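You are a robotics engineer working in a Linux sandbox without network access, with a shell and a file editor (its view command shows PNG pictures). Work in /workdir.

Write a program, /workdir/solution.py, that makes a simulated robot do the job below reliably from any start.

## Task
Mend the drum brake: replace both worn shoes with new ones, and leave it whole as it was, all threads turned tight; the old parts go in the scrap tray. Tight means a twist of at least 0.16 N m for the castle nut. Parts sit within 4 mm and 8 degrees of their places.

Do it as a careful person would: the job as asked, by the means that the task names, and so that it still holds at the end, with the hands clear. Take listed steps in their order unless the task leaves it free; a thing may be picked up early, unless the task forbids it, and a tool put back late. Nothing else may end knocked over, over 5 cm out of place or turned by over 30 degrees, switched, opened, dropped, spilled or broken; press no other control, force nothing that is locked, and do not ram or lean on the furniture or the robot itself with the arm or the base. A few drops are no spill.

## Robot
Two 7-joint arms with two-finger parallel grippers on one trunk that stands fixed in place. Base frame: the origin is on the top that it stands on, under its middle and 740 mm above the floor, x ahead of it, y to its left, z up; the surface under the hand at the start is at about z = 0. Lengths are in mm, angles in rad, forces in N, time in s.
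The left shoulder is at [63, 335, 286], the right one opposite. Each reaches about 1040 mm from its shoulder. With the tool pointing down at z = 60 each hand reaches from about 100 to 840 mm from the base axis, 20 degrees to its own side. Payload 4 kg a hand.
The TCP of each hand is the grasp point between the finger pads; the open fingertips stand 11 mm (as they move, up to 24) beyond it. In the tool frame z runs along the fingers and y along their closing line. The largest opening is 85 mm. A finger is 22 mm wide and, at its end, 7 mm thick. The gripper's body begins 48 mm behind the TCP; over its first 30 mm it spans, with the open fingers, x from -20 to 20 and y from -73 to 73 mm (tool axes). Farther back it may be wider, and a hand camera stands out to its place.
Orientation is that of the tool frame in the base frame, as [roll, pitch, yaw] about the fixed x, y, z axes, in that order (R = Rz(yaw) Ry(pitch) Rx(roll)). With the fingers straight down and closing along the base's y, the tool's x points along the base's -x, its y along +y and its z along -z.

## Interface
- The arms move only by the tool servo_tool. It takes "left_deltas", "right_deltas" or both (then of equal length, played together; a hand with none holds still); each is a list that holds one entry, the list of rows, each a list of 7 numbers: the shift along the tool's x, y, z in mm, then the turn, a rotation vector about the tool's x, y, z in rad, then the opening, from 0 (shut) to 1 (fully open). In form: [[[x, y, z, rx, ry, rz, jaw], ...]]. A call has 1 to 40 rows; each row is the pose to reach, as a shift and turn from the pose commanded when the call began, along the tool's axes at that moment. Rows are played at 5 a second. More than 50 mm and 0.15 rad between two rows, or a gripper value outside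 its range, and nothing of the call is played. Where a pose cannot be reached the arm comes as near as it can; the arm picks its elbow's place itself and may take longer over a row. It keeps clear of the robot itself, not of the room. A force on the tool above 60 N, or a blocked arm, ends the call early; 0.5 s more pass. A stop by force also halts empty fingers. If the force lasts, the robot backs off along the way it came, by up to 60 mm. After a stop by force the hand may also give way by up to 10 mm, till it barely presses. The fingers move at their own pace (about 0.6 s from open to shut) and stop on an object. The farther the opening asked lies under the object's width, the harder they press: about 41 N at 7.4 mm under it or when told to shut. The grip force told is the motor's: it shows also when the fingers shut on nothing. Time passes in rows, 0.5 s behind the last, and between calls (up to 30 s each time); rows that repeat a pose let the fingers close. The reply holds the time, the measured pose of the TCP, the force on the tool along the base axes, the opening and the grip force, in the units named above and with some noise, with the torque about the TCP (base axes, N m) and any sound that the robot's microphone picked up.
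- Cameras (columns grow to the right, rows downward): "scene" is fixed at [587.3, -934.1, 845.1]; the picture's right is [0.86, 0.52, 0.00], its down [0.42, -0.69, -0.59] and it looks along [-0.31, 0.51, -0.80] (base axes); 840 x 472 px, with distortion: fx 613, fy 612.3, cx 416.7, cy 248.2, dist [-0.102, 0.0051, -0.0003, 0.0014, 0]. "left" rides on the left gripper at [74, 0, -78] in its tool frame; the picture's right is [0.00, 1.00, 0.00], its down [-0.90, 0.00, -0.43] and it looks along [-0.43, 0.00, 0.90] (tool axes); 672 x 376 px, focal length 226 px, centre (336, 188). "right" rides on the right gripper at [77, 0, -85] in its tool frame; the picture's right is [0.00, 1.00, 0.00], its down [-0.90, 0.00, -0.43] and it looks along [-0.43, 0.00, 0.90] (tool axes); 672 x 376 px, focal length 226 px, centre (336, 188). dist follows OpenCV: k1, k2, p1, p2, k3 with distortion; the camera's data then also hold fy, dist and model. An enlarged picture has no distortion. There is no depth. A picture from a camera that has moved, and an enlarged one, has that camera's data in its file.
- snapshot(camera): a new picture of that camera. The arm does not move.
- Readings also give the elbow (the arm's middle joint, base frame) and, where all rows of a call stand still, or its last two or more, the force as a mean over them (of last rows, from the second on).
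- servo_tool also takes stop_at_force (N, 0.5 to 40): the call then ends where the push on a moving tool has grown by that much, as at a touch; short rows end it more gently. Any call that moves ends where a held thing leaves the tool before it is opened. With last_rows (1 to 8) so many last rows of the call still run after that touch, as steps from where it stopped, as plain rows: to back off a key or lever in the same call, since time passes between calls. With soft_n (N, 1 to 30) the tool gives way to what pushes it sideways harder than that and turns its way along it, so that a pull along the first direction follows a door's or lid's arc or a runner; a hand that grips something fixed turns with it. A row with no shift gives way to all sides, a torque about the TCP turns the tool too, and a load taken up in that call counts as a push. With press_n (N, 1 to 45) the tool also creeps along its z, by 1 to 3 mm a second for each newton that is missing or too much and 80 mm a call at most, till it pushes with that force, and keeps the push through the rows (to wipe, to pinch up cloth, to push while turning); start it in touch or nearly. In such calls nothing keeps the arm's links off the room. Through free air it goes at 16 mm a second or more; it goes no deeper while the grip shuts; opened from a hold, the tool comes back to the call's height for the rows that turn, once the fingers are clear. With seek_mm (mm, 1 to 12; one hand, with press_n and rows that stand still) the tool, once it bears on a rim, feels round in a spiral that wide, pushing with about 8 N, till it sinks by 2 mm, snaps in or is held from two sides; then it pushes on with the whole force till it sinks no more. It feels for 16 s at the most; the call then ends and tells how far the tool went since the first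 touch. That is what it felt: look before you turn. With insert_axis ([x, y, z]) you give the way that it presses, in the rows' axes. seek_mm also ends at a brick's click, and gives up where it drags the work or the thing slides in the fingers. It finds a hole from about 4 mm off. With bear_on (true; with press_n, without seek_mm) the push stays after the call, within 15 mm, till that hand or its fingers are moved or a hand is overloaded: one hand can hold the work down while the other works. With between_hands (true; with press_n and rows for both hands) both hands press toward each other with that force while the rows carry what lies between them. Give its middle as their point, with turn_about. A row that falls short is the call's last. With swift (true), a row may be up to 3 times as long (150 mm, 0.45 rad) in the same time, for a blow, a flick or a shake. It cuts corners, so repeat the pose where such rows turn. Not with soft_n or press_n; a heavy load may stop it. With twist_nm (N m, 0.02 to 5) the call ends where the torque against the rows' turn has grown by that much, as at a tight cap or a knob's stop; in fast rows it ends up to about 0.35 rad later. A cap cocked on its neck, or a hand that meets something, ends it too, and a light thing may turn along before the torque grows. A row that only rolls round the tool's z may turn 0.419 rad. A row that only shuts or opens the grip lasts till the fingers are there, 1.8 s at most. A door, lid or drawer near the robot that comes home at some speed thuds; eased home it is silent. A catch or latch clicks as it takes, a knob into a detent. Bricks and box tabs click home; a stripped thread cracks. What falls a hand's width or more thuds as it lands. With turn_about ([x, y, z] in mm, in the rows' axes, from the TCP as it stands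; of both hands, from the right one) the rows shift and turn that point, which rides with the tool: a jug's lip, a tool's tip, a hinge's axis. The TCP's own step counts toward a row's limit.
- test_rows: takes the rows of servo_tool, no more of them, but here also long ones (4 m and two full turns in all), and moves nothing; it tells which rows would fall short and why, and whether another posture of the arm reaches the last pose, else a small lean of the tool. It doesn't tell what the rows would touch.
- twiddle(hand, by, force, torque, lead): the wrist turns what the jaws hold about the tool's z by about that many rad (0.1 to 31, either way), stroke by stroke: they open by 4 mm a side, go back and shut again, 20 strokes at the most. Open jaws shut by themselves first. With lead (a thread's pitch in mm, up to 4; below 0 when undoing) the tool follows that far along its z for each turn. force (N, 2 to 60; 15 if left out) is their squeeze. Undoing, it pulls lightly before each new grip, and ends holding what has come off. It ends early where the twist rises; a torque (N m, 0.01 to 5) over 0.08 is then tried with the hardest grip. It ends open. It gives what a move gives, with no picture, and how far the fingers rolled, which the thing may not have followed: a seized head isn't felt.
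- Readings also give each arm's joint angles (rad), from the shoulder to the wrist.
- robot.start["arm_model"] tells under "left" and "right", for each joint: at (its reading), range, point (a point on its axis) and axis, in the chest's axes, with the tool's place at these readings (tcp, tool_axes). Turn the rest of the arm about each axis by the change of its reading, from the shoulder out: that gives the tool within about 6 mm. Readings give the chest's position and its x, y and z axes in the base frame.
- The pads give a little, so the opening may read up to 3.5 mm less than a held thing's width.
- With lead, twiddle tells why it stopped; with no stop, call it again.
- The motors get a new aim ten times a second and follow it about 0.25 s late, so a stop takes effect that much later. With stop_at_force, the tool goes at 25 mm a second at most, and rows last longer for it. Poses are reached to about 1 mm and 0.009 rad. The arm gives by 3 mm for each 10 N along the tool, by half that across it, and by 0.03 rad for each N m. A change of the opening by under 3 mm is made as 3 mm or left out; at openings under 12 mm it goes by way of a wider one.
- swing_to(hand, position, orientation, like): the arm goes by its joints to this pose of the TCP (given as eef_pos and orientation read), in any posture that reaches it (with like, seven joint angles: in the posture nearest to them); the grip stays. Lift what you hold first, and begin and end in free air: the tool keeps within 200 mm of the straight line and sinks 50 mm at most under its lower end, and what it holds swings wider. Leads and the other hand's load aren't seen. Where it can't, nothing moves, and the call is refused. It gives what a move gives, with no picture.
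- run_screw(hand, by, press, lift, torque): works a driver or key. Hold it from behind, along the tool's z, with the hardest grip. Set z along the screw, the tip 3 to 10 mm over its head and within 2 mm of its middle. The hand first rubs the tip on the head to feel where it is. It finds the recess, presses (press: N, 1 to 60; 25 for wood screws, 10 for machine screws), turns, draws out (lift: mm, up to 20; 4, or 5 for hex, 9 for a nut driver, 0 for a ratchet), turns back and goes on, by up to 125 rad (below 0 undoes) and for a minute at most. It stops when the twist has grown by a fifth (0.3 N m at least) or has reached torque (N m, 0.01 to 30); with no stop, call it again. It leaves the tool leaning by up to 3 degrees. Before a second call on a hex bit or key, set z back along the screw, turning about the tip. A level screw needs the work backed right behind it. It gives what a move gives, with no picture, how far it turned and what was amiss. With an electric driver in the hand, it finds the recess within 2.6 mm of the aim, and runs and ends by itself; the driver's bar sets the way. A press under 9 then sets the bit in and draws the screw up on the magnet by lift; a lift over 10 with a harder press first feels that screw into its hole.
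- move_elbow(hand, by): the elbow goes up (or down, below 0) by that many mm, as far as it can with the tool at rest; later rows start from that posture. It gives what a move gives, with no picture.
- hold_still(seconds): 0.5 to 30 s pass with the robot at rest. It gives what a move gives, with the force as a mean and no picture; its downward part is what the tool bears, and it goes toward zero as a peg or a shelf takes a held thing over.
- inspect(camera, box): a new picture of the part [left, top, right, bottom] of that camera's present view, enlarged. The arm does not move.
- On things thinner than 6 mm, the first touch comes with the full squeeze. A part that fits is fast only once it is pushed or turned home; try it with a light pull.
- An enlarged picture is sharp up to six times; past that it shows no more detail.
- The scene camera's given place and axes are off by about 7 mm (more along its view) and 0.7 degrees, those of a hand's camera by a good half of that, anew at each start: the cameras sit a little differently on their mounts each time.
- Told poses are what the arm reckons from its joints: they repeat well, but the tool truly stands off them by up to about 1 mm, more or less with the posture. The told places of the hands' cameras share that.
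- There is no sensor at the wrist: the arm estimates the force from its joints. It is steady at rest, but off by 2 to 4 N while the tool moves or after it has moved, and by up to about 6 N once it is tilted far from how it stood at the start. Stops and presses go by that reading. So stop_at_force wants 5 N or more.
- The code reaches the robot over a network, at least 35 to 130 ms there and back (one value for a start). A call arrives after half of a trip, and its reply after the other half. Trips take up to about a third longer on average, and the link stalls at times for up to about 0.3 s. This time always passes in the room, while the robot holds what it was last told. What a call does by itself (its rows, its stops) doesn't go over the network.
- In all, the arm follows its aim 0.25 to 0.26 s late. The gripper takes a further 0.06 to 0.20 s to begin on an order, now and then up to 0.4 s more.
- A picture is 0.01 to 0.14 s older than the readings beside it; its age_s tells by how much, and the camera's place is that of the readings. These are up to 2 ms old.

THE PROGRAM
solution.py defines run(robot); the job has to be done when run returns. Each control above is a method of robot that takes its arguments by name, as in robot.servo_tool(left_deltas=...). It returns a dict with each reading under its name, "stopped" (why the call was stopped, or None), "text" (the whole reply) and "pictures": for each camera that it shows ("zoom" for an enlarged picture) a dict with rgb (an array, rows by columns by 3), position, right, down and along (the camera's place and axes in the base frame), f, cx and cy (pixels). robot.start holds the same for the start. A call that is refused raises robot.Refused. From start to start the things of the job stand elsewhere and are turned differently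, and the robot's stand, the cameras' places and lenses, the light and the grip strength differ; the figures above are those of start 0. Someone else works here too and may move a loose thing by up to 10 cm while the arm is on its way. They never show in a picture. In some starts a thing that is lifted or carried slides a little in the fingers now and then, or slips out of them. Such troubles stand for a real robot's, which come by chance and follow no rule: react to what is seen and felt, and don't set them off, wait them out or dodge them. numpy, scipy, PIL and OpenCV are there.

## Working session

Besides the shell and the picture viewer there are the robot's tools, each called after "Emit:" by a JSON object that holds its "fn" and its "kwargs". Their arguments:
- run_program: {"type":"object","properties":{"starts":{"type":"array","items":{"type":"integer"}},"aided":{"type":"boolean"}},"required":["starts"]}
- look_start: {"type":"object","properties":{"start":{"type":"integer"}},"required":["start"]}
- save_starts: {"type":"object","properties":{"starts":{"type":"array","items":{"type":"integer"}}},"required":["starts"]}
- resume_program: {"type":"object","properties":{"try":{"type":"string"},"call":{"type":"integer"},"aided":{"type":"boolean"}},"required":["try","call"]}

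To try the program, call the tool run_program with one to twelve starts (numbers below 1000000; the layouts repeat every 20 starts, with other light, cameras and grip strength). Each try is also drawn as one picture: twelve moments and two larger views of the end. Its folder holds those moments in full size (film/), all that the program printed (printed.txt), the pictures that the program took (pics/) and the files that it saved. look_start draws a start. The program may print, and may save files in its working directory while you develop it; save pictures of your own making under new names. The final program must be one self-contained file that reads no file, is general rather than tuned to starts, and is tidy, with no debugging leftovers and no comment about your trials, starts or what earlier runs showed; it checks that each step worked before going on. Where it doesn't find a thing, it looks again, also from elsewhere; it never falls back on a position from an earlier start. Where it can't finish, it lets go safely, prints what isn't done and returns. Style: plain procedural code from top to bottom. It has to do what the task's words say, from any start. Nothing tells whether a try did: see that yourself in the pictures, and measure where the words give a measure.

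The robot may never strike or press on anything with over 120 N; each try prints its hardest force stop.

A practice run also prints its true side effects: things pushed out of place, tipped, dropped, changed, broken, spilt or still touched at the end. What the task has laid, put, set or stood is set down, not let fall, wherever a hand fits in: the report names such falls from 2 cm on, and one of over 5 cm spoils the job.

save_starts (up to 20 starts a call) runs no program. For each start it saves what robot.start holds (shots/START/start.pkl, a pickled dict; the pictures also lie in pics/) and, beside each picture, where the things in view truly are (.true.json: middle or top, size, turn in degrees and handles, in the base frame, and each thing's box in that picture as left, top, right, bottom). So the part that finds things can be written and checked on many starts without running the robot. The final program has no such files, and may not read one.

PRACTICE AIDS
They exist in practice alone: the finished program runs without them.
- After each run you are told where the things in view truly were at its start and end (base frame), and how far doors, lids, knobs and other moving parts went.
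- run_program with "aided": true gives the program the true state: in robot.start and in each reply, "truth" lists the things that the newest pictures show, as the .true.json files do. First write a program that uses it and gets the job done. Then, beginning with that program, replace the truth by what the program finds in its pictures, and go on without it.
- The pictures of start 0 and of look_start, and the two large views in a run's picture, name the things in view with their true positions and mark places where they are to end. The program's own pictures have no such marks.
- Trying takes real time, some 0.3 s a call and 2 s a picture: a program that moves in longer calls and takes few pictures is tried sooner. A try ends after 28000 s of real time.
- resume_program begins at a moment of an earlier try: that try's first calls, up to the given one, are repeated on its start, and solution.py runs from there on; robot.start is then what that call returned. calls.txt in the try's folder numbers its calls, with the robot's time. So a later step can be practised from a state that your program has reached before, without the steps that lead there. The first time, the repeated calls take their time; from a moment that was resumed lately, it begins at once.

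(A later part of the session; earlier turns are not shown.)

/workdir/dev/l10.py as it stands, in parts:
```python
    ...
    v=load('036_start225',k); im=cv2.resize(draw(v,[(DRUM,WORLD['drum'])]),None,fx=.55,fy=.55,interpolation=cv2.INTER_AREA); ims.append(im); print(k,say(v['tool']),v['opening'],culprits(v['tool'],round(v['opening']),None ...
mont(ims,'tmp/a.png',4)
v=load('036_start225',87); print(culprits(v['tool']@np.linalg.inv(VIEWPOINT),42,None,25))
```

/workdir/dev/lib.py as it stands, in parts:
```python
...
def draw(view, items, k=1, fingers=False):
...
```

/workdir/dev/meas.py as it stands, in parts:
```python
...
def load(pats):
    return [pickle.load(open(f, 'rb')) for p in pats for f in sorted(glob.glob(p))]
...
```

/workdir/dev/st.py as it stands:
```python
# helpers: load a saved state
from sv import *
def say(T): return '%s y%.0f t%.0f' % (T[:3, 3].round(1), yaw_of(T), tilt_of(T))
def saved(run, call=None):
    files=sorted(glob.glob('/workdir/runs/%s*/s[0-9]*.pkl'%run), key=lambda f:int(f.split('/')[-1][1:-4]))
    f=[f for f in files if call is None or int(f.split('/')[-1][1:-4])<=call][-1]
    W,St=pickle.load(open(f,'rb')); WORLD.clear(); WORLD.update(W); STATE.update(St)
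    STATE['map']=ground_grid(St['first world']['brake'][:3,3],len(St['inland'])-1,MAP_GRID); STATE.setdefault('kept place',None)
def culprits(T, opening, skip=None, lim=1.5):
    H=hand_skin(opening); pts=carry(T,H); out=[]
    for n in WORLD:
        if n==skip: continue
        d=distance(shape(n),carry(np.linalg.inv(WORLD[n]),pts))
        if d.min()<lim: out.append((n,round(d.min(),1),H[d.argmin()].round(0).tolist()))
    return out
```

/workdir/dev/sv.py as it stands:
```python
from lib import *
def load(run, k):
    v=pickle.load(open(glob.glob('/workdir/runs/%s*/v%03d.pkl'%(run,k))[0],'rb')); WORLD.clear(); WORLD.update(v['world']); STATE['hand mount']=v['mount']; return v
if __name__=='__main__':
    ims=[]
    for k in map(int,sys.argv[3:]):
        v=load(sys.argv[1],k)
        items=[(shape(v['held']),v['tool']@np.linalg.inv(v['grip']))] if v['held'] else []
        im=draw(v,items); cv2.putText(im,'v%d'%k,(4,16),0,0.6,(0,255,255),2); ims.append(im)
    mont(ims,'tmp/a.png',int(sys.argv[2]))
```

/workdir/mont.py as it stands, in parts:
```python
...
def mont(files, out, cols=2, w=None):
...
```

```bash
cd /workdir && grep -v "fits\|elbow" runs/037_start126/log.txt | sed 's/ \+/ /g' | cut -c1-150 | awk '$1>380' | head -40
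```

```text
383 1350 ! ['right hand out of reach, approached as far as the arm can: row 1'] [355.1, -476.4, 173.4]
387 1360 identify [ 403.3 -498.4 20.9] y66.4 t0.0 q 0.23 v100 20s
387 1360 examine drum False 
388 1382 ! ['right hand out of reach, approached as far as the arm can: row 1'] [449.8, -506.4, 173.8]
396 1398 identify [ 405.2 -496.7 18.6] y-170.7 t0.0 q 0.24 v104 21s
396 1398 examine drum False 
404 1435 identify [ 403.4 -502.2 26.4] y111.2 t26.3 q 0.24 v108 20s
404 1435 examine drum False 
404 1435 HUNT drum [ 292. -380. 149.] False [ 292.1 -380.3 121.3] y97.9 t0.1 15 0.17 0.17 0.17 v111 83s 
405 1435 ** no truth for drum
414 1478 changed [[408.0, -503.0], [482.0, -571.0], [412.0, -385.0]]
423 1499 places [[408.0, -502.0, 53.0]] 21s
424 1523 ! ['right hand out of reach, approached as far as the arm can: row 1'] [414.3, -427.2, 217.3]
432 1539 identify [ 399. -497.5 25.7] y7.9 t27.3 q 0.25 v120 24s
432 1539 examine drum False 
432 1539 HUNT drum [ 408. -503. 5.] False [ 292.1 -380.3 121.3] y97.9 t0.1 17 0.18 0.19 0.17 v123 46s 
433 1539 ** no truth for drum
441 1581 places [[406.0, -498.0, 43.0], [409.0, -502.0, 54.0], [408.0, -497.0, 29.0]] 27s
449 1625 identify [ 399.2 -497.8 25.8] y9.4 t27.8 q 0.25 v128 33s
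449 1625 examine drum False 
457 1671 identify [ 398.8 -497.3 26.2] y27.0 t28.3 q 0.23 v132 28s
457 1671 examine drum False 
465 1715 identify [ 400.5 -498.4 12.9] y73.4 t0.0 q 0.24 v136 34s
465 1715 examine drum False 
465 1715 HUNT drum [ 482. -571. 5.] False [ 292.1 -380.3 121.3] y97.9 t0.1 16 0.17 0.19 0.19 v139 124s 
466 1715 ** no truth for drum
474 1763 places [[410.0, -490.0, 56.0], [398.0, -475.0, 55.0], [403.0, -495.0, 24.0]] 23s
482 1803 identify [ 400.5 -497.6 26.5] y19.1 t24.9 q 0.24 v144 25s
482 1803 examine drum False 
483 1830 ! ['right hand out of reach, approached as far as the arm can: row 1'] [457.8, -503.8, 188.5]
491 1846 identify [ 399.8 -500.4 34.4] y94.6 t35.9 q 0.20 v148 30s
491 1846 examine drum False 
499 1892 identify [ 411.1 -498.1 4.8] y-123.9 t0.0 q 0.18 v152 29s
499 1892 examine drum False 
499 1892 HUNT drum [ 412. -385. 5.] False [ 292.1 -380.3 121.3] y97.9 t0.1 14 0.15 0.16 0.17 v155 107s 
500 1892 ** no truth for drum
508 1940 places [] 31s
508 1940 HUNT drum [ 262. -361. 0.] False [ 292.1 -380.3 121.3] y97.9 t0.1 20 0.20 0.23 0.22 v159 31s 
509 1940 ** no truth for drum
523 2002 places [[402.0, -494.0, 40.0], [397.0, -482.0, 56.0], [387.0, -489.0, 49.0]] 36s
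```

```bash
cd /workdir && grep -h "DROP drum" runs/0[23]*/log.txt | cut -c1-130; grep -B3 -A3 "DROP drum" runs/037_start126/log.txt | cut -c1-150; cat > dev/m9.py <<'E'
from st import *
ims=[]
for a in sys.argv[2:]:
    run,k=a.split(':'); v=load(run,int(k)); im=draw(v,[]); cv2.putText(im,a,(4,16),0,0.6,(0,255,255),2); ims.append(im)
mont(ims,'tmp/a.png',int(sys.argv[1]))
E
python3 dev/m9.py 3 037_start126:100 037_start126:102 037_start121:87 037_start119:29 037_start119:31 037_start119:45
```

```text
207  774   DROP drum ('after', 31.813670612346105) [ 261.7 -360.3   86.2] y97.7 t0.1 rel [  0.   0. 113.]
 70  380   DROP drum ('after', 48.320701702360125) [ 297.  -396.6  103.8] y99.0 t0.1 rel [  0.  -0. 131.]
167  673   DROP drum ('after', 100.1972792783474) [ 340.  -428.1  138.3] y97.3 t0.2 rel [ 43. -32. 165.]
 99  467   DROP drum ('after', 137.6616175601061) [ 326.2 -426.2  123.5] y95.9 t0.2 rel [ 64. -65. 151.]
159  652   DROP drum ('after', 169.23640084317773) [ 382.  -540.6   92.4] y95.4 t0.2 rel [  51. -109.  120.]
1070 3618   DROP drum ('within', 143.87977716671276) [ 378.7 -530.6  104.8] y106.7 t0.2 rel [ 48. -99. 132.]
100  463   DROP drum ('after', 119.5058139629385) [ 320.  -467.9  139.8] y88.7 t0.2 rel [ 22. -71. 167.]
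689 2435   DROP drum ('within', 111.51743498182609) [ 363.8 -449.5  125.4] y103.1 t0.4 rel [ 67. -54. 153.]
409 1425   DROP drum ('within', 68.92272576510459) [ 304.6 -374.1  128.7] y97.3 t0.2 rel [ 43. -13. 156.]
111  484   DROP drum ('after', 99.70379043560183) [ 341.7 -434.6  140.1] y97.3 t0.1 rel [ 45. -39. 167.]
247  962   DROP drum ('after', 149.71557198643052) [ 409.6 -374.6  113.6] y110.1 t0.1 rel [ 42.  92. 141.]
522 1918   DROP drum ('within', 137.87936676619756) [ 388.4 -468.4   91.8] y98.6 t0.1 rel [ 91. -72. 119.]
107  489   DROP drum ('after', 97.8772385203908) [ 312.2 -394.4  135.6] y97.3 t0.2 rel [ 50. -34. 163.]
365 1288   DROP drum ('within', 66.98030848965017) [ 292.5 -380.8  121.4] y97.8 t0.4 rel [ 30. -20. 149.]
124  540   DROP drum ('after', 124.8106494586446) [ 321.8 -477.7  128.6] y84.5 t0.3 rel [ 24. -81. 156.]
593 2122   DROP drum ('within', 150.62639843819858) [ 329.6 -512.    92. ] y110.0 t0.3 rel [  31. -115.  119.]
 98  463 plan drum to [ 510.  -532.7   -0.1] y90.0 t0.0 G [-1. -2. 60.] [ 0.04  0.13 -0.99]  post [280.   2.] [544.   8.] tight 0.3 0.0 0s
100  468   glance drum True [ 262.2 -360.6   47. ] y99.0 t0.0 q 0.50 0.51 0.90 0.90 v29  TRUE d[0.2 0.4 0.2] y-45.0 t0
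106  486   take drum True w 39.6 z 171
107  489   DROP drum ('after', 97.8772385203908) [ 312.2 -394.4  135.6] y97.3 t0.2 rel [ 50. -34. 163.]
108  491   bring inf F [ 1.1  0.8 -0.9]
110  494   glance drum False [ 312.5 -394.1  137. ] y97.3 t0.2 q 0.17 0.19 0.19 0.20 v30  TRUE d[15.4 -9.1 83.2] y-59.0 t46
119  516     fits [ 290.3 -377.4    1.5] y57.9 t3.2 0.00 | [ 289.2 -377.4    4. ] y24.3 t6.5 0.00 |
--
355 1258 plan drum to [ 262.  -360.7   47. ] y99.0 t0.0 G [-1. -2. 60.] [ 0.04  0.13 -0.99]  post [545.   9.] [280.   2.] tight 0.3 0.0 0s
358 1265   glance drum True [ 510.5 -532.9   -0.1] y90.1 t0.0 q 0.51 0.52 0.90 0.91 v94 
363 1281   take drum True w 39.6 z 100
365 1288   DROP drum ('within', 66.98030848965017) [ 292.5 -380.8  121.4] y97.8 t0.4 rel [ 30. -20. 149.]
366 1290   bring inf F [ 0.4  0.8 -0.6]
368 1293   glance drum False [ 292.1 -380.3  121.3] y97.9 t0.1 q 0.15 0.17 0.17 0.18 v95 
377 1315     fits [ 403.2 -488.7   -1. ] y43.6 t5.6 0.54 | [ 403.1 -490.7   -1.7] y70.8 t2.4 0.53 |
```

View /workdir/tmp/a.png

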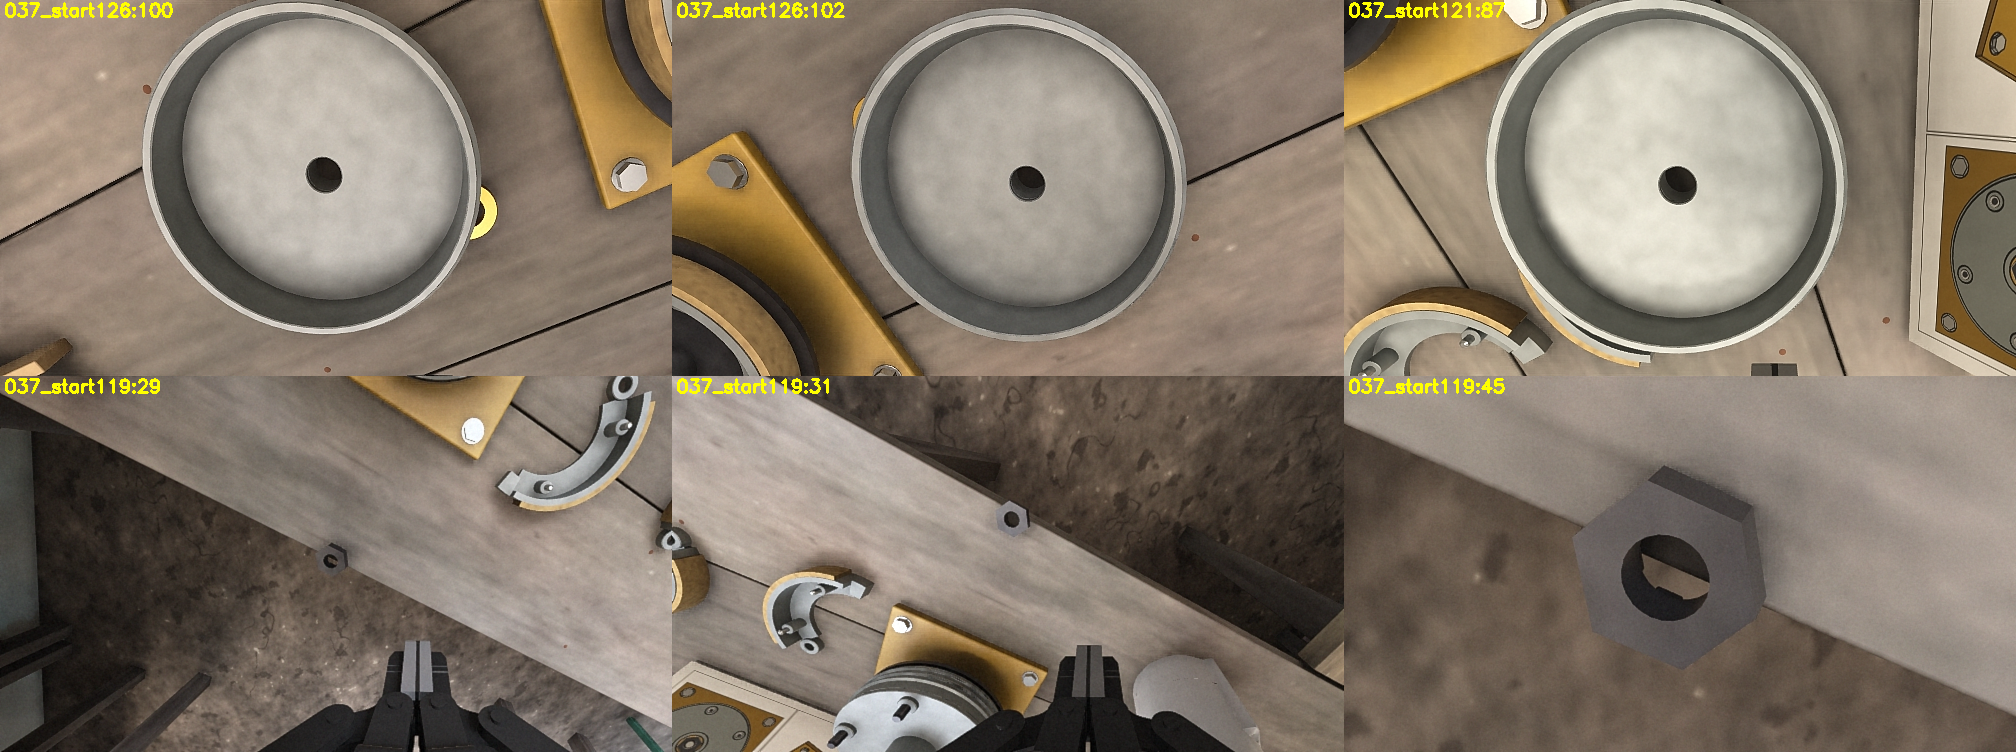

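```bash
cd /workdir && for d in runs/029* runs/030* runs/036* runs/023* runs/037* runs/033* runs/028*; do [ -f $d/log.txt ] && awk -v d=$(basename $d) '/  take /{n=$0; sub(/.*take /,"",n); sub(/ (True|False).*/,"",n)} /^ *[0-9]+ +[0-9]+ plan .* to /{n=$0; sub(/.*plan /,"",n); sub(/ to .*/,"",n)} /held thing left/{p=$0; sub(/.*\[\] /,"",p); print d, n, p}' $d/log.txt; done | column -c 200; cut -c1-170 runs/037_start119/log.txt | grep -v "fits" | head -24
```

```text
 25   45 calibrate 0.82 [ 297.4 -396.2    0. ] y45.1 t0.0 [-0.4  0.7 -6.7]
 33   86 survey tray [ 160.4 -140.6    0. ] y135.0 t0.0 first new shoe [ 356.8 -499.8    0. ] y-65.4 t0.0 second new shoe [ 498.4 -622.1    0. ] y100.0 t0.0
 33   86 plan nut to [ 257.4 -544.2    0.4] y90.0 t0.0 G [-0. -0. 26.] [ 0.  0. -1.]  post [292.   1.] [295. -13.] tight 3.2 2.8 5s
 36   99   glance nut True [ 297.5 -396.3  107. ] y135.1 t0.0 q 0.95 0.95 0.94 0.94 v13  TRUE d[ 0.5 -0.3  0.6] y-45.0 t0
 40  171     twiddle -31 [297.0, -395.6, 136.8] w 36.0 M [-0.27, -0.1, -0.08] None ['fingers rolled: -13.963', 'strokes: 5']
 40  171     elbow [185.9, -692.0, 460.1] [ -69.   66. -110.  135.   60.   86.  175.]
 41  241     twiddle -31 [297.4, -395.6, 140.0] w 36.0 M [-0.31, -0.13, -0.02] None ['fingers rolled: -12.566', 'strokes: 5']
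 42  308     twiddle -31 [297.5, -395.7, 147.7] w 24.0 M [-0.28, 0.07, -0.03] it has come off its thread and is still held ['fingers rolled: -12.566', 'strokes: 5']
 46  320   take nut True w 24.0 z 166
 48  326   DROP nut ('after', 157.74124121393854) [ 269.4 -519.7   44.5] y79.8 t0.2 rel [ -28. -124.   52.]
 49  327   bring inf F [2.  1.5 0.1]
 51  330   glance nut False [ 269.5 -519.8   44.6] y79.8 t0.2 q 0.10 0.12 0.11 0.11 v14  TRUE d[100.6  13.2  44.2] y155.0 t180
 60  350     places [[172.0, -532.0, 7.0], [192.0, -417.0, 7.0], [375.0, -515.0, 7.0]] 1s
 68  369     identify [ 169.1 -533.4   15.8] y155.1 t179.0 q 0.74 v19 25s
 68  369   examine nut True  TRUE d[ 0.2 -0.5  0.2] y155.0 t180
 68  369   HUNT nut [ 270. -520.   52.] True [ 169.1 -533.4   15.8] y155.1 t179.0 .15 0.14 0.21 0.21 v22 27s  TRUE d[ 0.2 -0.5  0.2] y155.0 t180
 69  369   ** hunt nut v15 OK [169.0, -533.0, 8.0] 155.0 180
 69  369 plan nut NONE 96 0s
 69  369 plan nut NONE 96 0s
 69  369 plan nut NONE 96 0s
 69  369 plan nut to [ 260.9 -550.6   15.6] y-140.3 t105.4 G [ -6.  11. -16.] [ 0.25 -0.43  0.87] mk post [ 266. -123.] [524.  -2.] tight 0.5 0.4 1s
 71  405   glance nut True [ 169.5 -533.    15.8] y154.9 t179.0 q 0.84 0.84 0.85 0.86 v23  TRUE d[ 0.5 -0.1  0.2] y155.0 t180
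 77  419   take nut False w 38.1 z 84
 79  423   glance nut False [ 169.5 -533.    15.8] y154.9 t179.0 q 0.11 0.12 0.11 0.13 v24  TRUE d[11.5 15.9  0.2] y165.0 t180bash: column: command not found
```

```bash
cd /workdir && for d in runs/029* runs/030* runs/036* runs/023* runs/037* runs/033* runs/028*; do [ -f $d/log.txt ] && awk -v d=$(basename $d) '/^ *[0-9]+ +[0-9]+ plan .* to /{n=$0; sub(/.*plan /,"",n); sub(/ to .*/,"",n)} /held thing left/{p=$0; sub(/.*\[\] /,"",p); s=s" | "n} END{if(s)print d s}' $d/log.txt; done; sed -n '71,78p' runs/037_start119/calls.txt | cut -c1-250
```

```text
029_start201 | drum | second worn shoe
029_start202 | second spring
029_start211 | first spring | second spring | drum
030_start213 | second spring
030_start217 | first worn shoe
030_start219 | nut | first worn shoe
030_start224 | second spring | second spring
036_start225 | second spring | second new shoe | washer
036_start233 | first spring
036_start234 | washer
023_start42 | first spring
023_start46 | drum
023_start54 | drum
037_start104 | second spring | nut
037_start121 | nut
033_start201 | second worn shoe | second new shoe | second new shoe
033_start204 | second new shoe
033_start211 | second worn shoe
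033_start215 | second new shoe
033_start217 | nut | drum | second new shoe
033_start219 | second new shoe
028_start121 | second worn shoe
71 404.9 s inspect
72 408.6 s servo_tool
73 413.3 s servo_tool
74 414.1 s servo_tool
75 415.6 s servo_tool
76 417.0 s servo_tool
77 419.4 s servo_tool
78 422.9 s servo_tool
```

```bash
cd /workdir && for n in 104 111 117 124 128 138 139; do echo "== $n"; grep "DROP\|\*\* hunt\|take.*False\|force on\|in the way\|DRAG\|turned\|bring [1-9][0-9]\|bring [4-9]\.\|blocked" runs/037_start$n/log.txt | sed "s/ \+/ /g; s/('after.*rel//; s/('within.*rel//; s/\.0//g; s/\*\* //" | cut -c1-90 | awk '{$2=""; printf "%s;", $0} END{print ""}'; done
```

```text
== 104
63  DROP washer [ 76. -16. 97.];86  hunt washer v18 OK [348, -407, 83] -47 0;150  DROP second spring [ 58. -61. 97.];171  hunt second spring v38 OK [372, -470, 6] -133 180;217  DROP second worn shoe [ 25. 9. 151.];238  hunt second worn shoe v55 OK [391, -447, 28] 41 90;258  drum goes on turned;269  DROP first new shoe [ 37. -51. 126.];290  hunt first new shoe v69 OK [360, -500, 14] 173 0;334  DROP first spring [ 66. -46. 102.];355  hunt first spring v86 OK [360, -451, 24] -60 158;419  hunt second spring v102 OK [403, -662, 6] -166 135;508  in the way of second spring ['first new shoe'];553  hunt first new shoe v145 OK [465, -650, 28] -180 90;615  hunt first new shoe v164 OK [434, -680, 14] 43 0;689  DROP drum [ 67. -54. 153.];710  hunt drum v188 OK [388, -468, 59] -44 32;763  DROP washer [ 76. -16. 108.];784  hunt washer v209 OK [422, -441, 3] 177 180;830  hunt nut v222 OK [289, -521, 8] 145 0;
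== 111
116  DROP second spring [76. 5. 89.];136  hunt second spring v28 OK [289, -347, 59] -17 160;183  DROP second worn shoe [ 32. 74. 128.];204  hunt second worn shoe v45 OK [384, -215, 25] -16 22;288  DROP second spring [122. -5. 55.];309  hunt second spring v69 OK [396, -359, 6] -110 135;344  hunt second spring v80 OK [420, -284, 6] -150 90;409  DROP drum [ 43. -13. 156.];430  hunt drum v103 OK [340, -378, 62] -56 36;484  DROP washer [ 14. -67. 109.];506  hunt washer v124 OK [288, -511, 3] -84 0;533  DROP nut [ 45. -77. 110.];555  hunt nut v137 OK [316, -453, 8] -55 0;
== 117
64  DROP washer [ 0. 0. 143.];65  take washer False w 0 z 164;85  hunt washer v18 OK [297, -396, 104] -51 0;111  DROP drum [ 45. -39. 167.];132  hunt drum v31 OK [330, -424, 81] -41 47;163  DROP first spring [27. 69. 91.];184  hunt first spring v45 OK [383, -330, 8] 12 173;210  DROP second spring [126. 39. 46.];230  hunt second spring v58 OK [420, -354, 6] -34 45;264  hunt second spring v69 OK [583, -325, 6] -30 45;309  DROP second worn shoe [ 17. 80. 120.];345  hunt second worn shoe v86 outside [456, -282, 13] 69 168;375  hunt second worn shoe v106 OK [456, -282, 13] 69 168;403  DROP first new shoe [114. -33. 90.];423  hunt first new shoe v120 OK [413, -435, 18] -21 11;450  DROP second new shoe [ 30. -37. 88.];472  hunt second new shoe v133 OK [356, -553, 13] 155 168;550  DROP first spring [ 35. 107. 49.];571  hunt first spring v161 OK [339, -269, 6] 23 135;606  hunt first spring v172 OK [343, -211, 6] 31 135;692  DROP washer [-16. -95. 93.];713  hunt washer v198 OK [264, -515, 3] -30 0;
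== 124
63  DROP washer [ 0. 0. 143.];64  take washer False w 0 z 164;89  hunt washer v18 OK [297, -396, 104] -50 0;135  DROP first spring [ 23. -32. 141.];156  hunt first spring v35 OK [300, -413, 52] -4 180;156  in the way of first spring ['second spring', 'second worn shoe'];168  DROP second spring [115. -21. 66.];190  hunt second spring v46 OK [443, -385, 6] -73 180;193  in the way of first spring ['second worn shoe'];205  DROP second worn shoe [ 23. 39. 155.];243  hunt second worn shoe v58 outside [296, -536, 26] 61 31;272  hunt second worn shoe v78 OK [296, -536, 26] 61 31;299  hunt first spring v91 OK [301, -431, 51] -27 135;334  hunt first spring v102 OK [425, -727, 6] -30 135;388  drum goes on turned;467  DROP second spring [ 21. 21. 129.];487  hunt second spring v136 OK [327, -378, 61] -30 165;522  DROP drum [ 91. -72. 119.];543  hunt drum v153 OK [418, -494, 27] -47 0;581  DROP washer [109. -23. 73.];603  hunt washer v171 OK [426, -409, 3] -23 0;
== 128
47  DROP nut [ 53. 42. 120.];68  hunt nut v15 OK [358, -404, 92] -109 90;139  DROP first spring [ 66. -41. 105.];160  hunt first spring v39 OK [363, -461, 68] -53 34;204  DROP first worn shoe [-28. 88. 76.];227  hunt first worn shoe v55 OK [231, -321, 13] -18 168;255  DROP second worn shoe [ 3. 22. 153.];275  hunt second worn shoe v69 outside [507, -400, 19] -81 13;303  hunt second worn shoe v81 OK [507, -400, 19] -81 13;367  DROP first spring [ 56. -39. 117.];388  hunt first spring v102 OK [440, -479, 6] -103 90;421  hunt first spring v113 OK [477, -513, 6] -31 135;507  DROP washer [ -0. 0. 141.];528  hunt washer v139 OK [370, -427, 83] -94 180;
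== 138
46  DROP nut [ 31. 24. 137.];67  hunt nut v15 OK [316, -270, 12] 82 90;76  take nut False w 38 z 98;86  take nut False w 38 z 96;133  DROP washer [ 85. -56. 80.];154  hunt washer v40 OK [411, -475, 3] -148 0;201  DROP second spring [53. 8. 90.];221  hunt second spring v57 OK [323, -378, 74] -45 0;247  DROP first worn shoe [-60. 175. 61.];274  hunt first worn shoe v70 OK [269, -277, 14] 126 0;321  DROP first new shoe [ 60. -37. 118.];341  hunt first new shoe v88 OK [419, -477, 14] 149 0;359  hunt washer v96 OK [459, -408, 3] -154 0;405  DROP first spring [ 57. -18. 127.];426  hunt first spring v113 OK [395, -370, 14] -129 162;499  DROP washer [92. -7. 94.];547  DROP nut [ 34. 62. 105.];568  hunt nut v151 OK [388, -257, 8] 78 0;
== 139
62  DROP nut [ -47. -128. 47.];83  hunt nut v18 OK [258, -514, 8] 80 0;93  DROP washer [107. -74. 55.];114  hunt washer v28 OK [387, -454, 3] -62 0;124  DROP drum [ 24. -81. 156.];145  hunt drum v38 OK [309, -439, 81] -47 51;174  DROP first spring [ 23. -107. 67.];195  hunt first spring v52 OK [265, -489, 14] 12 99;204  ! stopped in row 3 (right hand): the force on the tool passed its limit at 60 N (t;205  take first spring False w 0 z 80;225  hunt first spring v62 OK [266, -490, 14] 12 90;260  hunt first spring v73 OK [424, -727, 6] 151 90;357  DROP first new shoe [ 82. -68. 88.];377  hunt first new shoe v100 OK [390, -465, 17] -36 9;404  DROP second new shoe [ 65. -83. 73.];424  hunt second new shoe v113 OK [377, -531, 14] 62 0;471  DROP second spring [126. -31. 49.];492  hunt second spring v130 OK [462, -442, 6] -46 45;528  hunt second spring v141 OK [490, -560, 6] -29 90;593  DROP drum [ 31. -115. 119.];614  hunt drum v164 OK [340, -551, 35] -29 7;683  DROP nut [ -6. -36. 138.];704  hunt nut v188 OK [256, -510, 8] -82 0;718  bring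 5.1 F [-0.1 2.4 -0.1];
```

```bash
cd /workdir && for d in runs/02[89]* runs/03*; do [ -f $d/log.txt ] && grep -A7 "plan nut to .* mk" $d/log.txt | grep "plan nut to .* mk\|take nut\|glance nut\|grip\|bring" | sed 's/ \+/ /g; s/post.*//; s/ q .*v[0-9]*//' | cut -c1-110 | sed "s/^/$(basename $d | cut -c1-3,10-) /"; done
```

```text
028121  58 344 plan nut to [ 261.1 -555.8 8.9] y105.1 t44.5 G [-19. 0. 11.] [ 0.97 0. -0.26] mk 
028121  61 383 glance nut True [ 322.7 -503.5 92.2] y159.9 t89.5 TRUE d[-0.8 0.4 0.3] y60.0 t90
028121  66 394 take nut True w 27.6 z 128
028121  68 398 grip [-0.2 0.2 0.1] [ 0. -0. 0.] w 27.6 TRUE d[ 0.5 -0.6 1.2] y-7.0 t45
028121  70 403 bring 0.1 F [ 0.8 -1.5 3.7]
028121  74 410 glance nut False [ 261.1 -555.8 8.9] y105.1 t44.5 TRUE d[-2.3 8.4 6.3] y-15.0 t0
028124  77 416 plan nut to [ 329.1 -552.4 7.1] y15.2 t30.6 G [-20. 0. 17.] [ 0.87 -0. -0.5 ] mk 
028124  79 422 glance nut True [ 310.8 -548.9 11.1] y-8.4 t89.9 TRUE d[-0.2 0.6 -0.9] y151.0 t90
028124  84 435 take nut True w 27.5 z 72
028124  87 440 grip [ 0. -0.4 1.4] [ 0.5 -0.9 0.9] w 27.5 TRUE d[-0.9 -0.5 0.4] y15.0 t30
028124  89 445 bring -0.4 F [3.1 0.9 1.2]
028124  94 455 glance nut False [ 329.1 -552.4 7.1] y15.2 t30.6 TRUE d[ 2.9 -0.2 5.6] y13.0 t0
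028128  58 343 plan nut to [ 427.1 -335.6 0.4] y0.0 t0.0 G [ 0. -0. 32.] [-0. 0. -1.] mk 
028128  61 385 glance nut True [ 358. -409.2 80.4] y43.2 t0.0 TRUE d[-1. -0.2 -0. ] y43.0 t0
028128  66 398 take nut True w 27.6 z 152
028128  68 402 grip [0.3 0.3 0. ] [-0. -0. 0.2] w 27.6 TRUE d[-1.8 -0.4 -0.5] y1.0 t0
028128  70 407 bring -0.5 F [-0.9 -1.6 5.5]
028128  74 414 glance nut True [ 427.5 -335.3 0.4] y-0.0 t0.0 TRUE d[-1.5 -0.3 0. ] y0.0 t0
028138  84 479 plan nut to [ 388.5 -295.1 16.7] y-102.8 t104.8 G [ 11. -7. -17.] [-0.43 0.25 0.87] mk 
028138  87 516 glance nut True [ 387.2 -313.1 15.6] y-66.8 t179.7 TRUE d[ 1.2 -1.2 0. ] y173.0 t180
028138  92 529 take nut True w 24.1 z 72
028138  94 534 grip [ 1.8 -0.2 -3.1] [-0.3 0.7 -0.1] w 24.1 TRUE d[ 0. -0.2 -2.8] y-154.0 t105
028138  96 538 bring -2.3 F [-0.7 -0.1 3. ]
028138 101 549 glance nut False [ 388.5 -295.1 16.7] y-102.8 t104.8 TRUE d[ 0.7 -6.3 2.7] y-129.0 t90
028138 118 585 plan nut to [ 391.8 -299.5 4.2] y-45.1 t16.0 G [-18. 0. 24.] [ 0.71 -0. -0.71] mk 
028138 120 623 glance nut True [ 388.1 -290.4 12.4] y-115.8 t90.0 TRUE d[ 1. -1.2 0.4] y-129.0 t90
028138 125 636 take nut True w 27.5 z 71
028138 127 640 grip [-0. 0.1 -0. ] [-0.4 -0.1 0.7] w 27.5 TRUE d[0.4 0.4 1.7] y-104.0 t17
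028138 129 646 bring 0.9 F [-0.7 0.6 1.3]
028138 134 655 glance nut False [ 391.8 -299.5 4.2] y-45.1 t16.0 TRUE d[-0.3 0.7 3.5] y-102.0 t0
037119  69 369 plan nut to [ 260.9 -550.6 15.6] y-140.3 t105.4 G [ -6. 11. -16.] [ 0.25 -0.43 0.87] mk 
037119  71 405 glance nut True [ 169.5 -533. 15.8] y154.9 t179.0 TRUE d[ 0.5 -0.1 0.2] y155.0 t180
037119  77 419 take nut False w 38.1 z 84
037119  79 423 glance nut False [ 169.5 -533. 15.8] y154.9 t179.0 TRUE d[11.5 15.9 0.2] y165.0 t180
037121  70 364 plan nut to [ 320.9 -600.4 10.3] y180.0 t47.5 G [-26. 0. 6.] [ 1. -0. -0.] mk 
037121  73 401 glance nut True [ 255.7 -528.3 12.5] y139.5 t90.2 TRUE d[-0.6 0. 0.5] y62.0 t90
037121  79 416 take nut False w 38.4 z 99
037121  81 418 glance nut True [ 255.6 -528.5 12.5] y139.4 t90.2 TRUE d[-0.7 -0.1 0.5] y61.0 t90
037121  81 418 plan nut to [ 320.9 -600.4 10.3] y180.0 t47.4 G [-23. 0. 6.] [ 1. -0. -0.] mk 
037121  83 428 glance nut True [ 255.8 -528.6 12.5] y139.3 t90.2 TRUE d[-0.5 -0.2 0.5] y61.0 t90
037121  89 442 take nut False w 38.0 z 96
037121  91 444 glance nut True [ 256.3 -529.1 12.5] y139.3 t90.2 TRUE d[0. 0.3 0.5] y61.0 t90
037121  91 444 plan nut to [ 320.9 -600.4 10.3] y180.0 t47.4 G [-23. 0. 6.] [ 1. -0. -0.] mk 
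037121  93 453 glance nut True [ 256.4 -529. 12.5] y139.3 t90.2 TRUE d[0.1 0.3 0.5] y61.0 t90
037121  99 468 take nut False w 37.6 z 95
037121 101 470 glance nut True [ 256.9 -529.6 12.5] y139.3 t90.2 TRUE d[-0.4 -0.2 0.5] y61.0 t90
037121 101 470 plan nut to [ 320.9 -600.4 10.3] y180.0 t47.4 G [-26. 0. 6.] [ 1. -0. -0.] mk 
037121 103 479 glance nut True [ 256.9 -529.6 12.5] y139.3 t90.2 TRUE d[-0.4 -0.2 0.5] y61.0 t90
037121 109 493 take nut False w 38.4 z 98
037121 111 496 glance nut False [ 256.9 -529.6 12.5] y139.3 t90.2 TRUE d[ -6.4 -11.2 0.5] y-157.0 t90
037121 120 516 plan nut to [ 270.4 -560. 11.5] y162.5 t52.9 G [-23. 13. 6.] [ 0.87 -0.5 -0. ] mk 
037121 123 551 glance nut True [ 263.2 -518.1 12.5] y61.4 t89.9 TRUE d[-0.2 0.3 0.5] y-157.0 t90
037121 128 565 take nut True w 24.0 z 75
037121 129 567 bring inf F [-0.1 -1.3 1.2]
037121 131 570 glance nut False [ 262.7 -532.2 51.8] y92.1 t79.7 TRUE d[-23. 0. 45.2] y179.0 t180
037121 148 605 plan nut to [ 322.1 -606.2 15.2] y-128.8 t105.2 G [ 6. 10. -14.] [-0.25 -0.43 0.87] mk 
037121 152 658 glance nut True [ 293.1 -531.1 15.8] y-61.3 t179.7 TRUE d[ 0.2 -0.1 0.2] y179.0 t180
037121 157 673 take nut True w 27.6 z 70
037121 161 682 grip [ 0.7 -0.1 0.4] [-0. 1. -0.] w 27.6 TRUE d[ 0.4 -0.7 0.4] y68.0 t105
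037121 177 716 plan nut to [ 321.4 -605.9 10.8] y149.9 t59.8 G [-20. 0. 6.] [ 1. 0. -0.] mk 
037121 181 754 glance nut True [ 324.2 -606.8 12.5] y131.6 t89.8 TRUE d[-0.4 0.1 0.5] y60.0 t90
037121 186 769 take nut True w 27.6 z 72
037121 188 772 grip [ 0.5 -0.1 0.3] [ 0.2 -0.6 -0.1] w 27.6 TRUE d[-0.4 0.4 1.1] y44.0 t60
037121 190 777 bring 0.3 F [ 0.2 -2.7 2.9]
037121 194 784 glance nut False [ 321.4 -605.9 10.8] y149.9 t59.8 TRUE d[-11.2 6.4 6.6] y30.0 t0
037128  68 361 plan nut to [ 426.6 -332.5 11.1] y90.3 t50.7 G [-23. -13. 6.] [ 0.87 0.5 -0. ] mk 
037128  71 400 glance nut True [ 364.6 -406.8 92.4] y-125.4 t89.9 TRUE d[-0.6 -0.3 0.4] y-109.0 t90
037128  76 413 take nut True w 24.0 z 143
037128  78 417 grip [ 1.1 -0.2 -2. ] [-0.1 -1. 0.3] w 24.0 TRUE d[-2. 1.1 -0.5] y-141.0 t51
037128  80 422 bring -1.1 F [ 0.6 -1.7 5.4]
037128  84 429 glance nut False [ 426.6 -332.5 11.1] y90.3 t50.7 TRUE d[-9.8 12.3 7.9] y-156.0 t0
037138  67 364 plan nut to [ 368.6 -272.7 9.6] y134.9 t45.4 G [-26. 0. 6.] [ 1. 0. -0.] mk 
037138  70 403 glance nut True [ 324.4 -271.3 12.6] y163.3 t89.8 TRUE d[ 0.9 -0.2 0.6] y82.0 t90
037138  76 419 take nut False w 38.0 z 98
037138  78 421 glance nut True [ 325.7 -269.6 12.6] y163.1 t89.8 TRUE d[ 0.2 -0.5 0.6] y81.0 t90
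037138  78 421 plan nut to [ 368.5 -272.8 9.6] y134.9 t45.5 G [-23. 0. 6.] [ 1. 0. -0.] mk 
037138  80 430 glance nut True [ 325.9 -269.4 12.6] y163.1 t89.8 TRUE d[ 0.4 -0.3 0.6] y81.0 t90
037138  86 445 take nut False w 38.0 z 96
037138  88 448 glance nut False [ 325.9 -269.4 12.6] y163.1 t89.8 TRUE d[3.4 8.7 0.6] y81.0 t90
037138  97 468 plan nut to [ 345.5 -248.3 10.7] y105.2 t48.5 G [-23. -13. 6.] [ 0.87 0.5 -0. ] mk 
037138 101 507 glance nut True [ 323.6 -277.1 12.5] y-176.0 t89.8 TRUE d[1.1 1. 0.5] y81.0 t90
037138 106 521 take nut True w 24.1 z 75
037138 109 527 grip [ 0.9 0.4 -2.2] [ 0.2 -1.4 -0.1] w 24.1 TRUE d[-0.6 0.9 -0.8] y6.0 t49
037138 111 532 bring -1.1 F [-0.8 -1.4 0.3]
037138 115 539 glance nut False [ 345.5 -248.3 10.7] y105.2 t48.5 TRUE d[-12.4 7.8 7.7] y-5.0 t0
```

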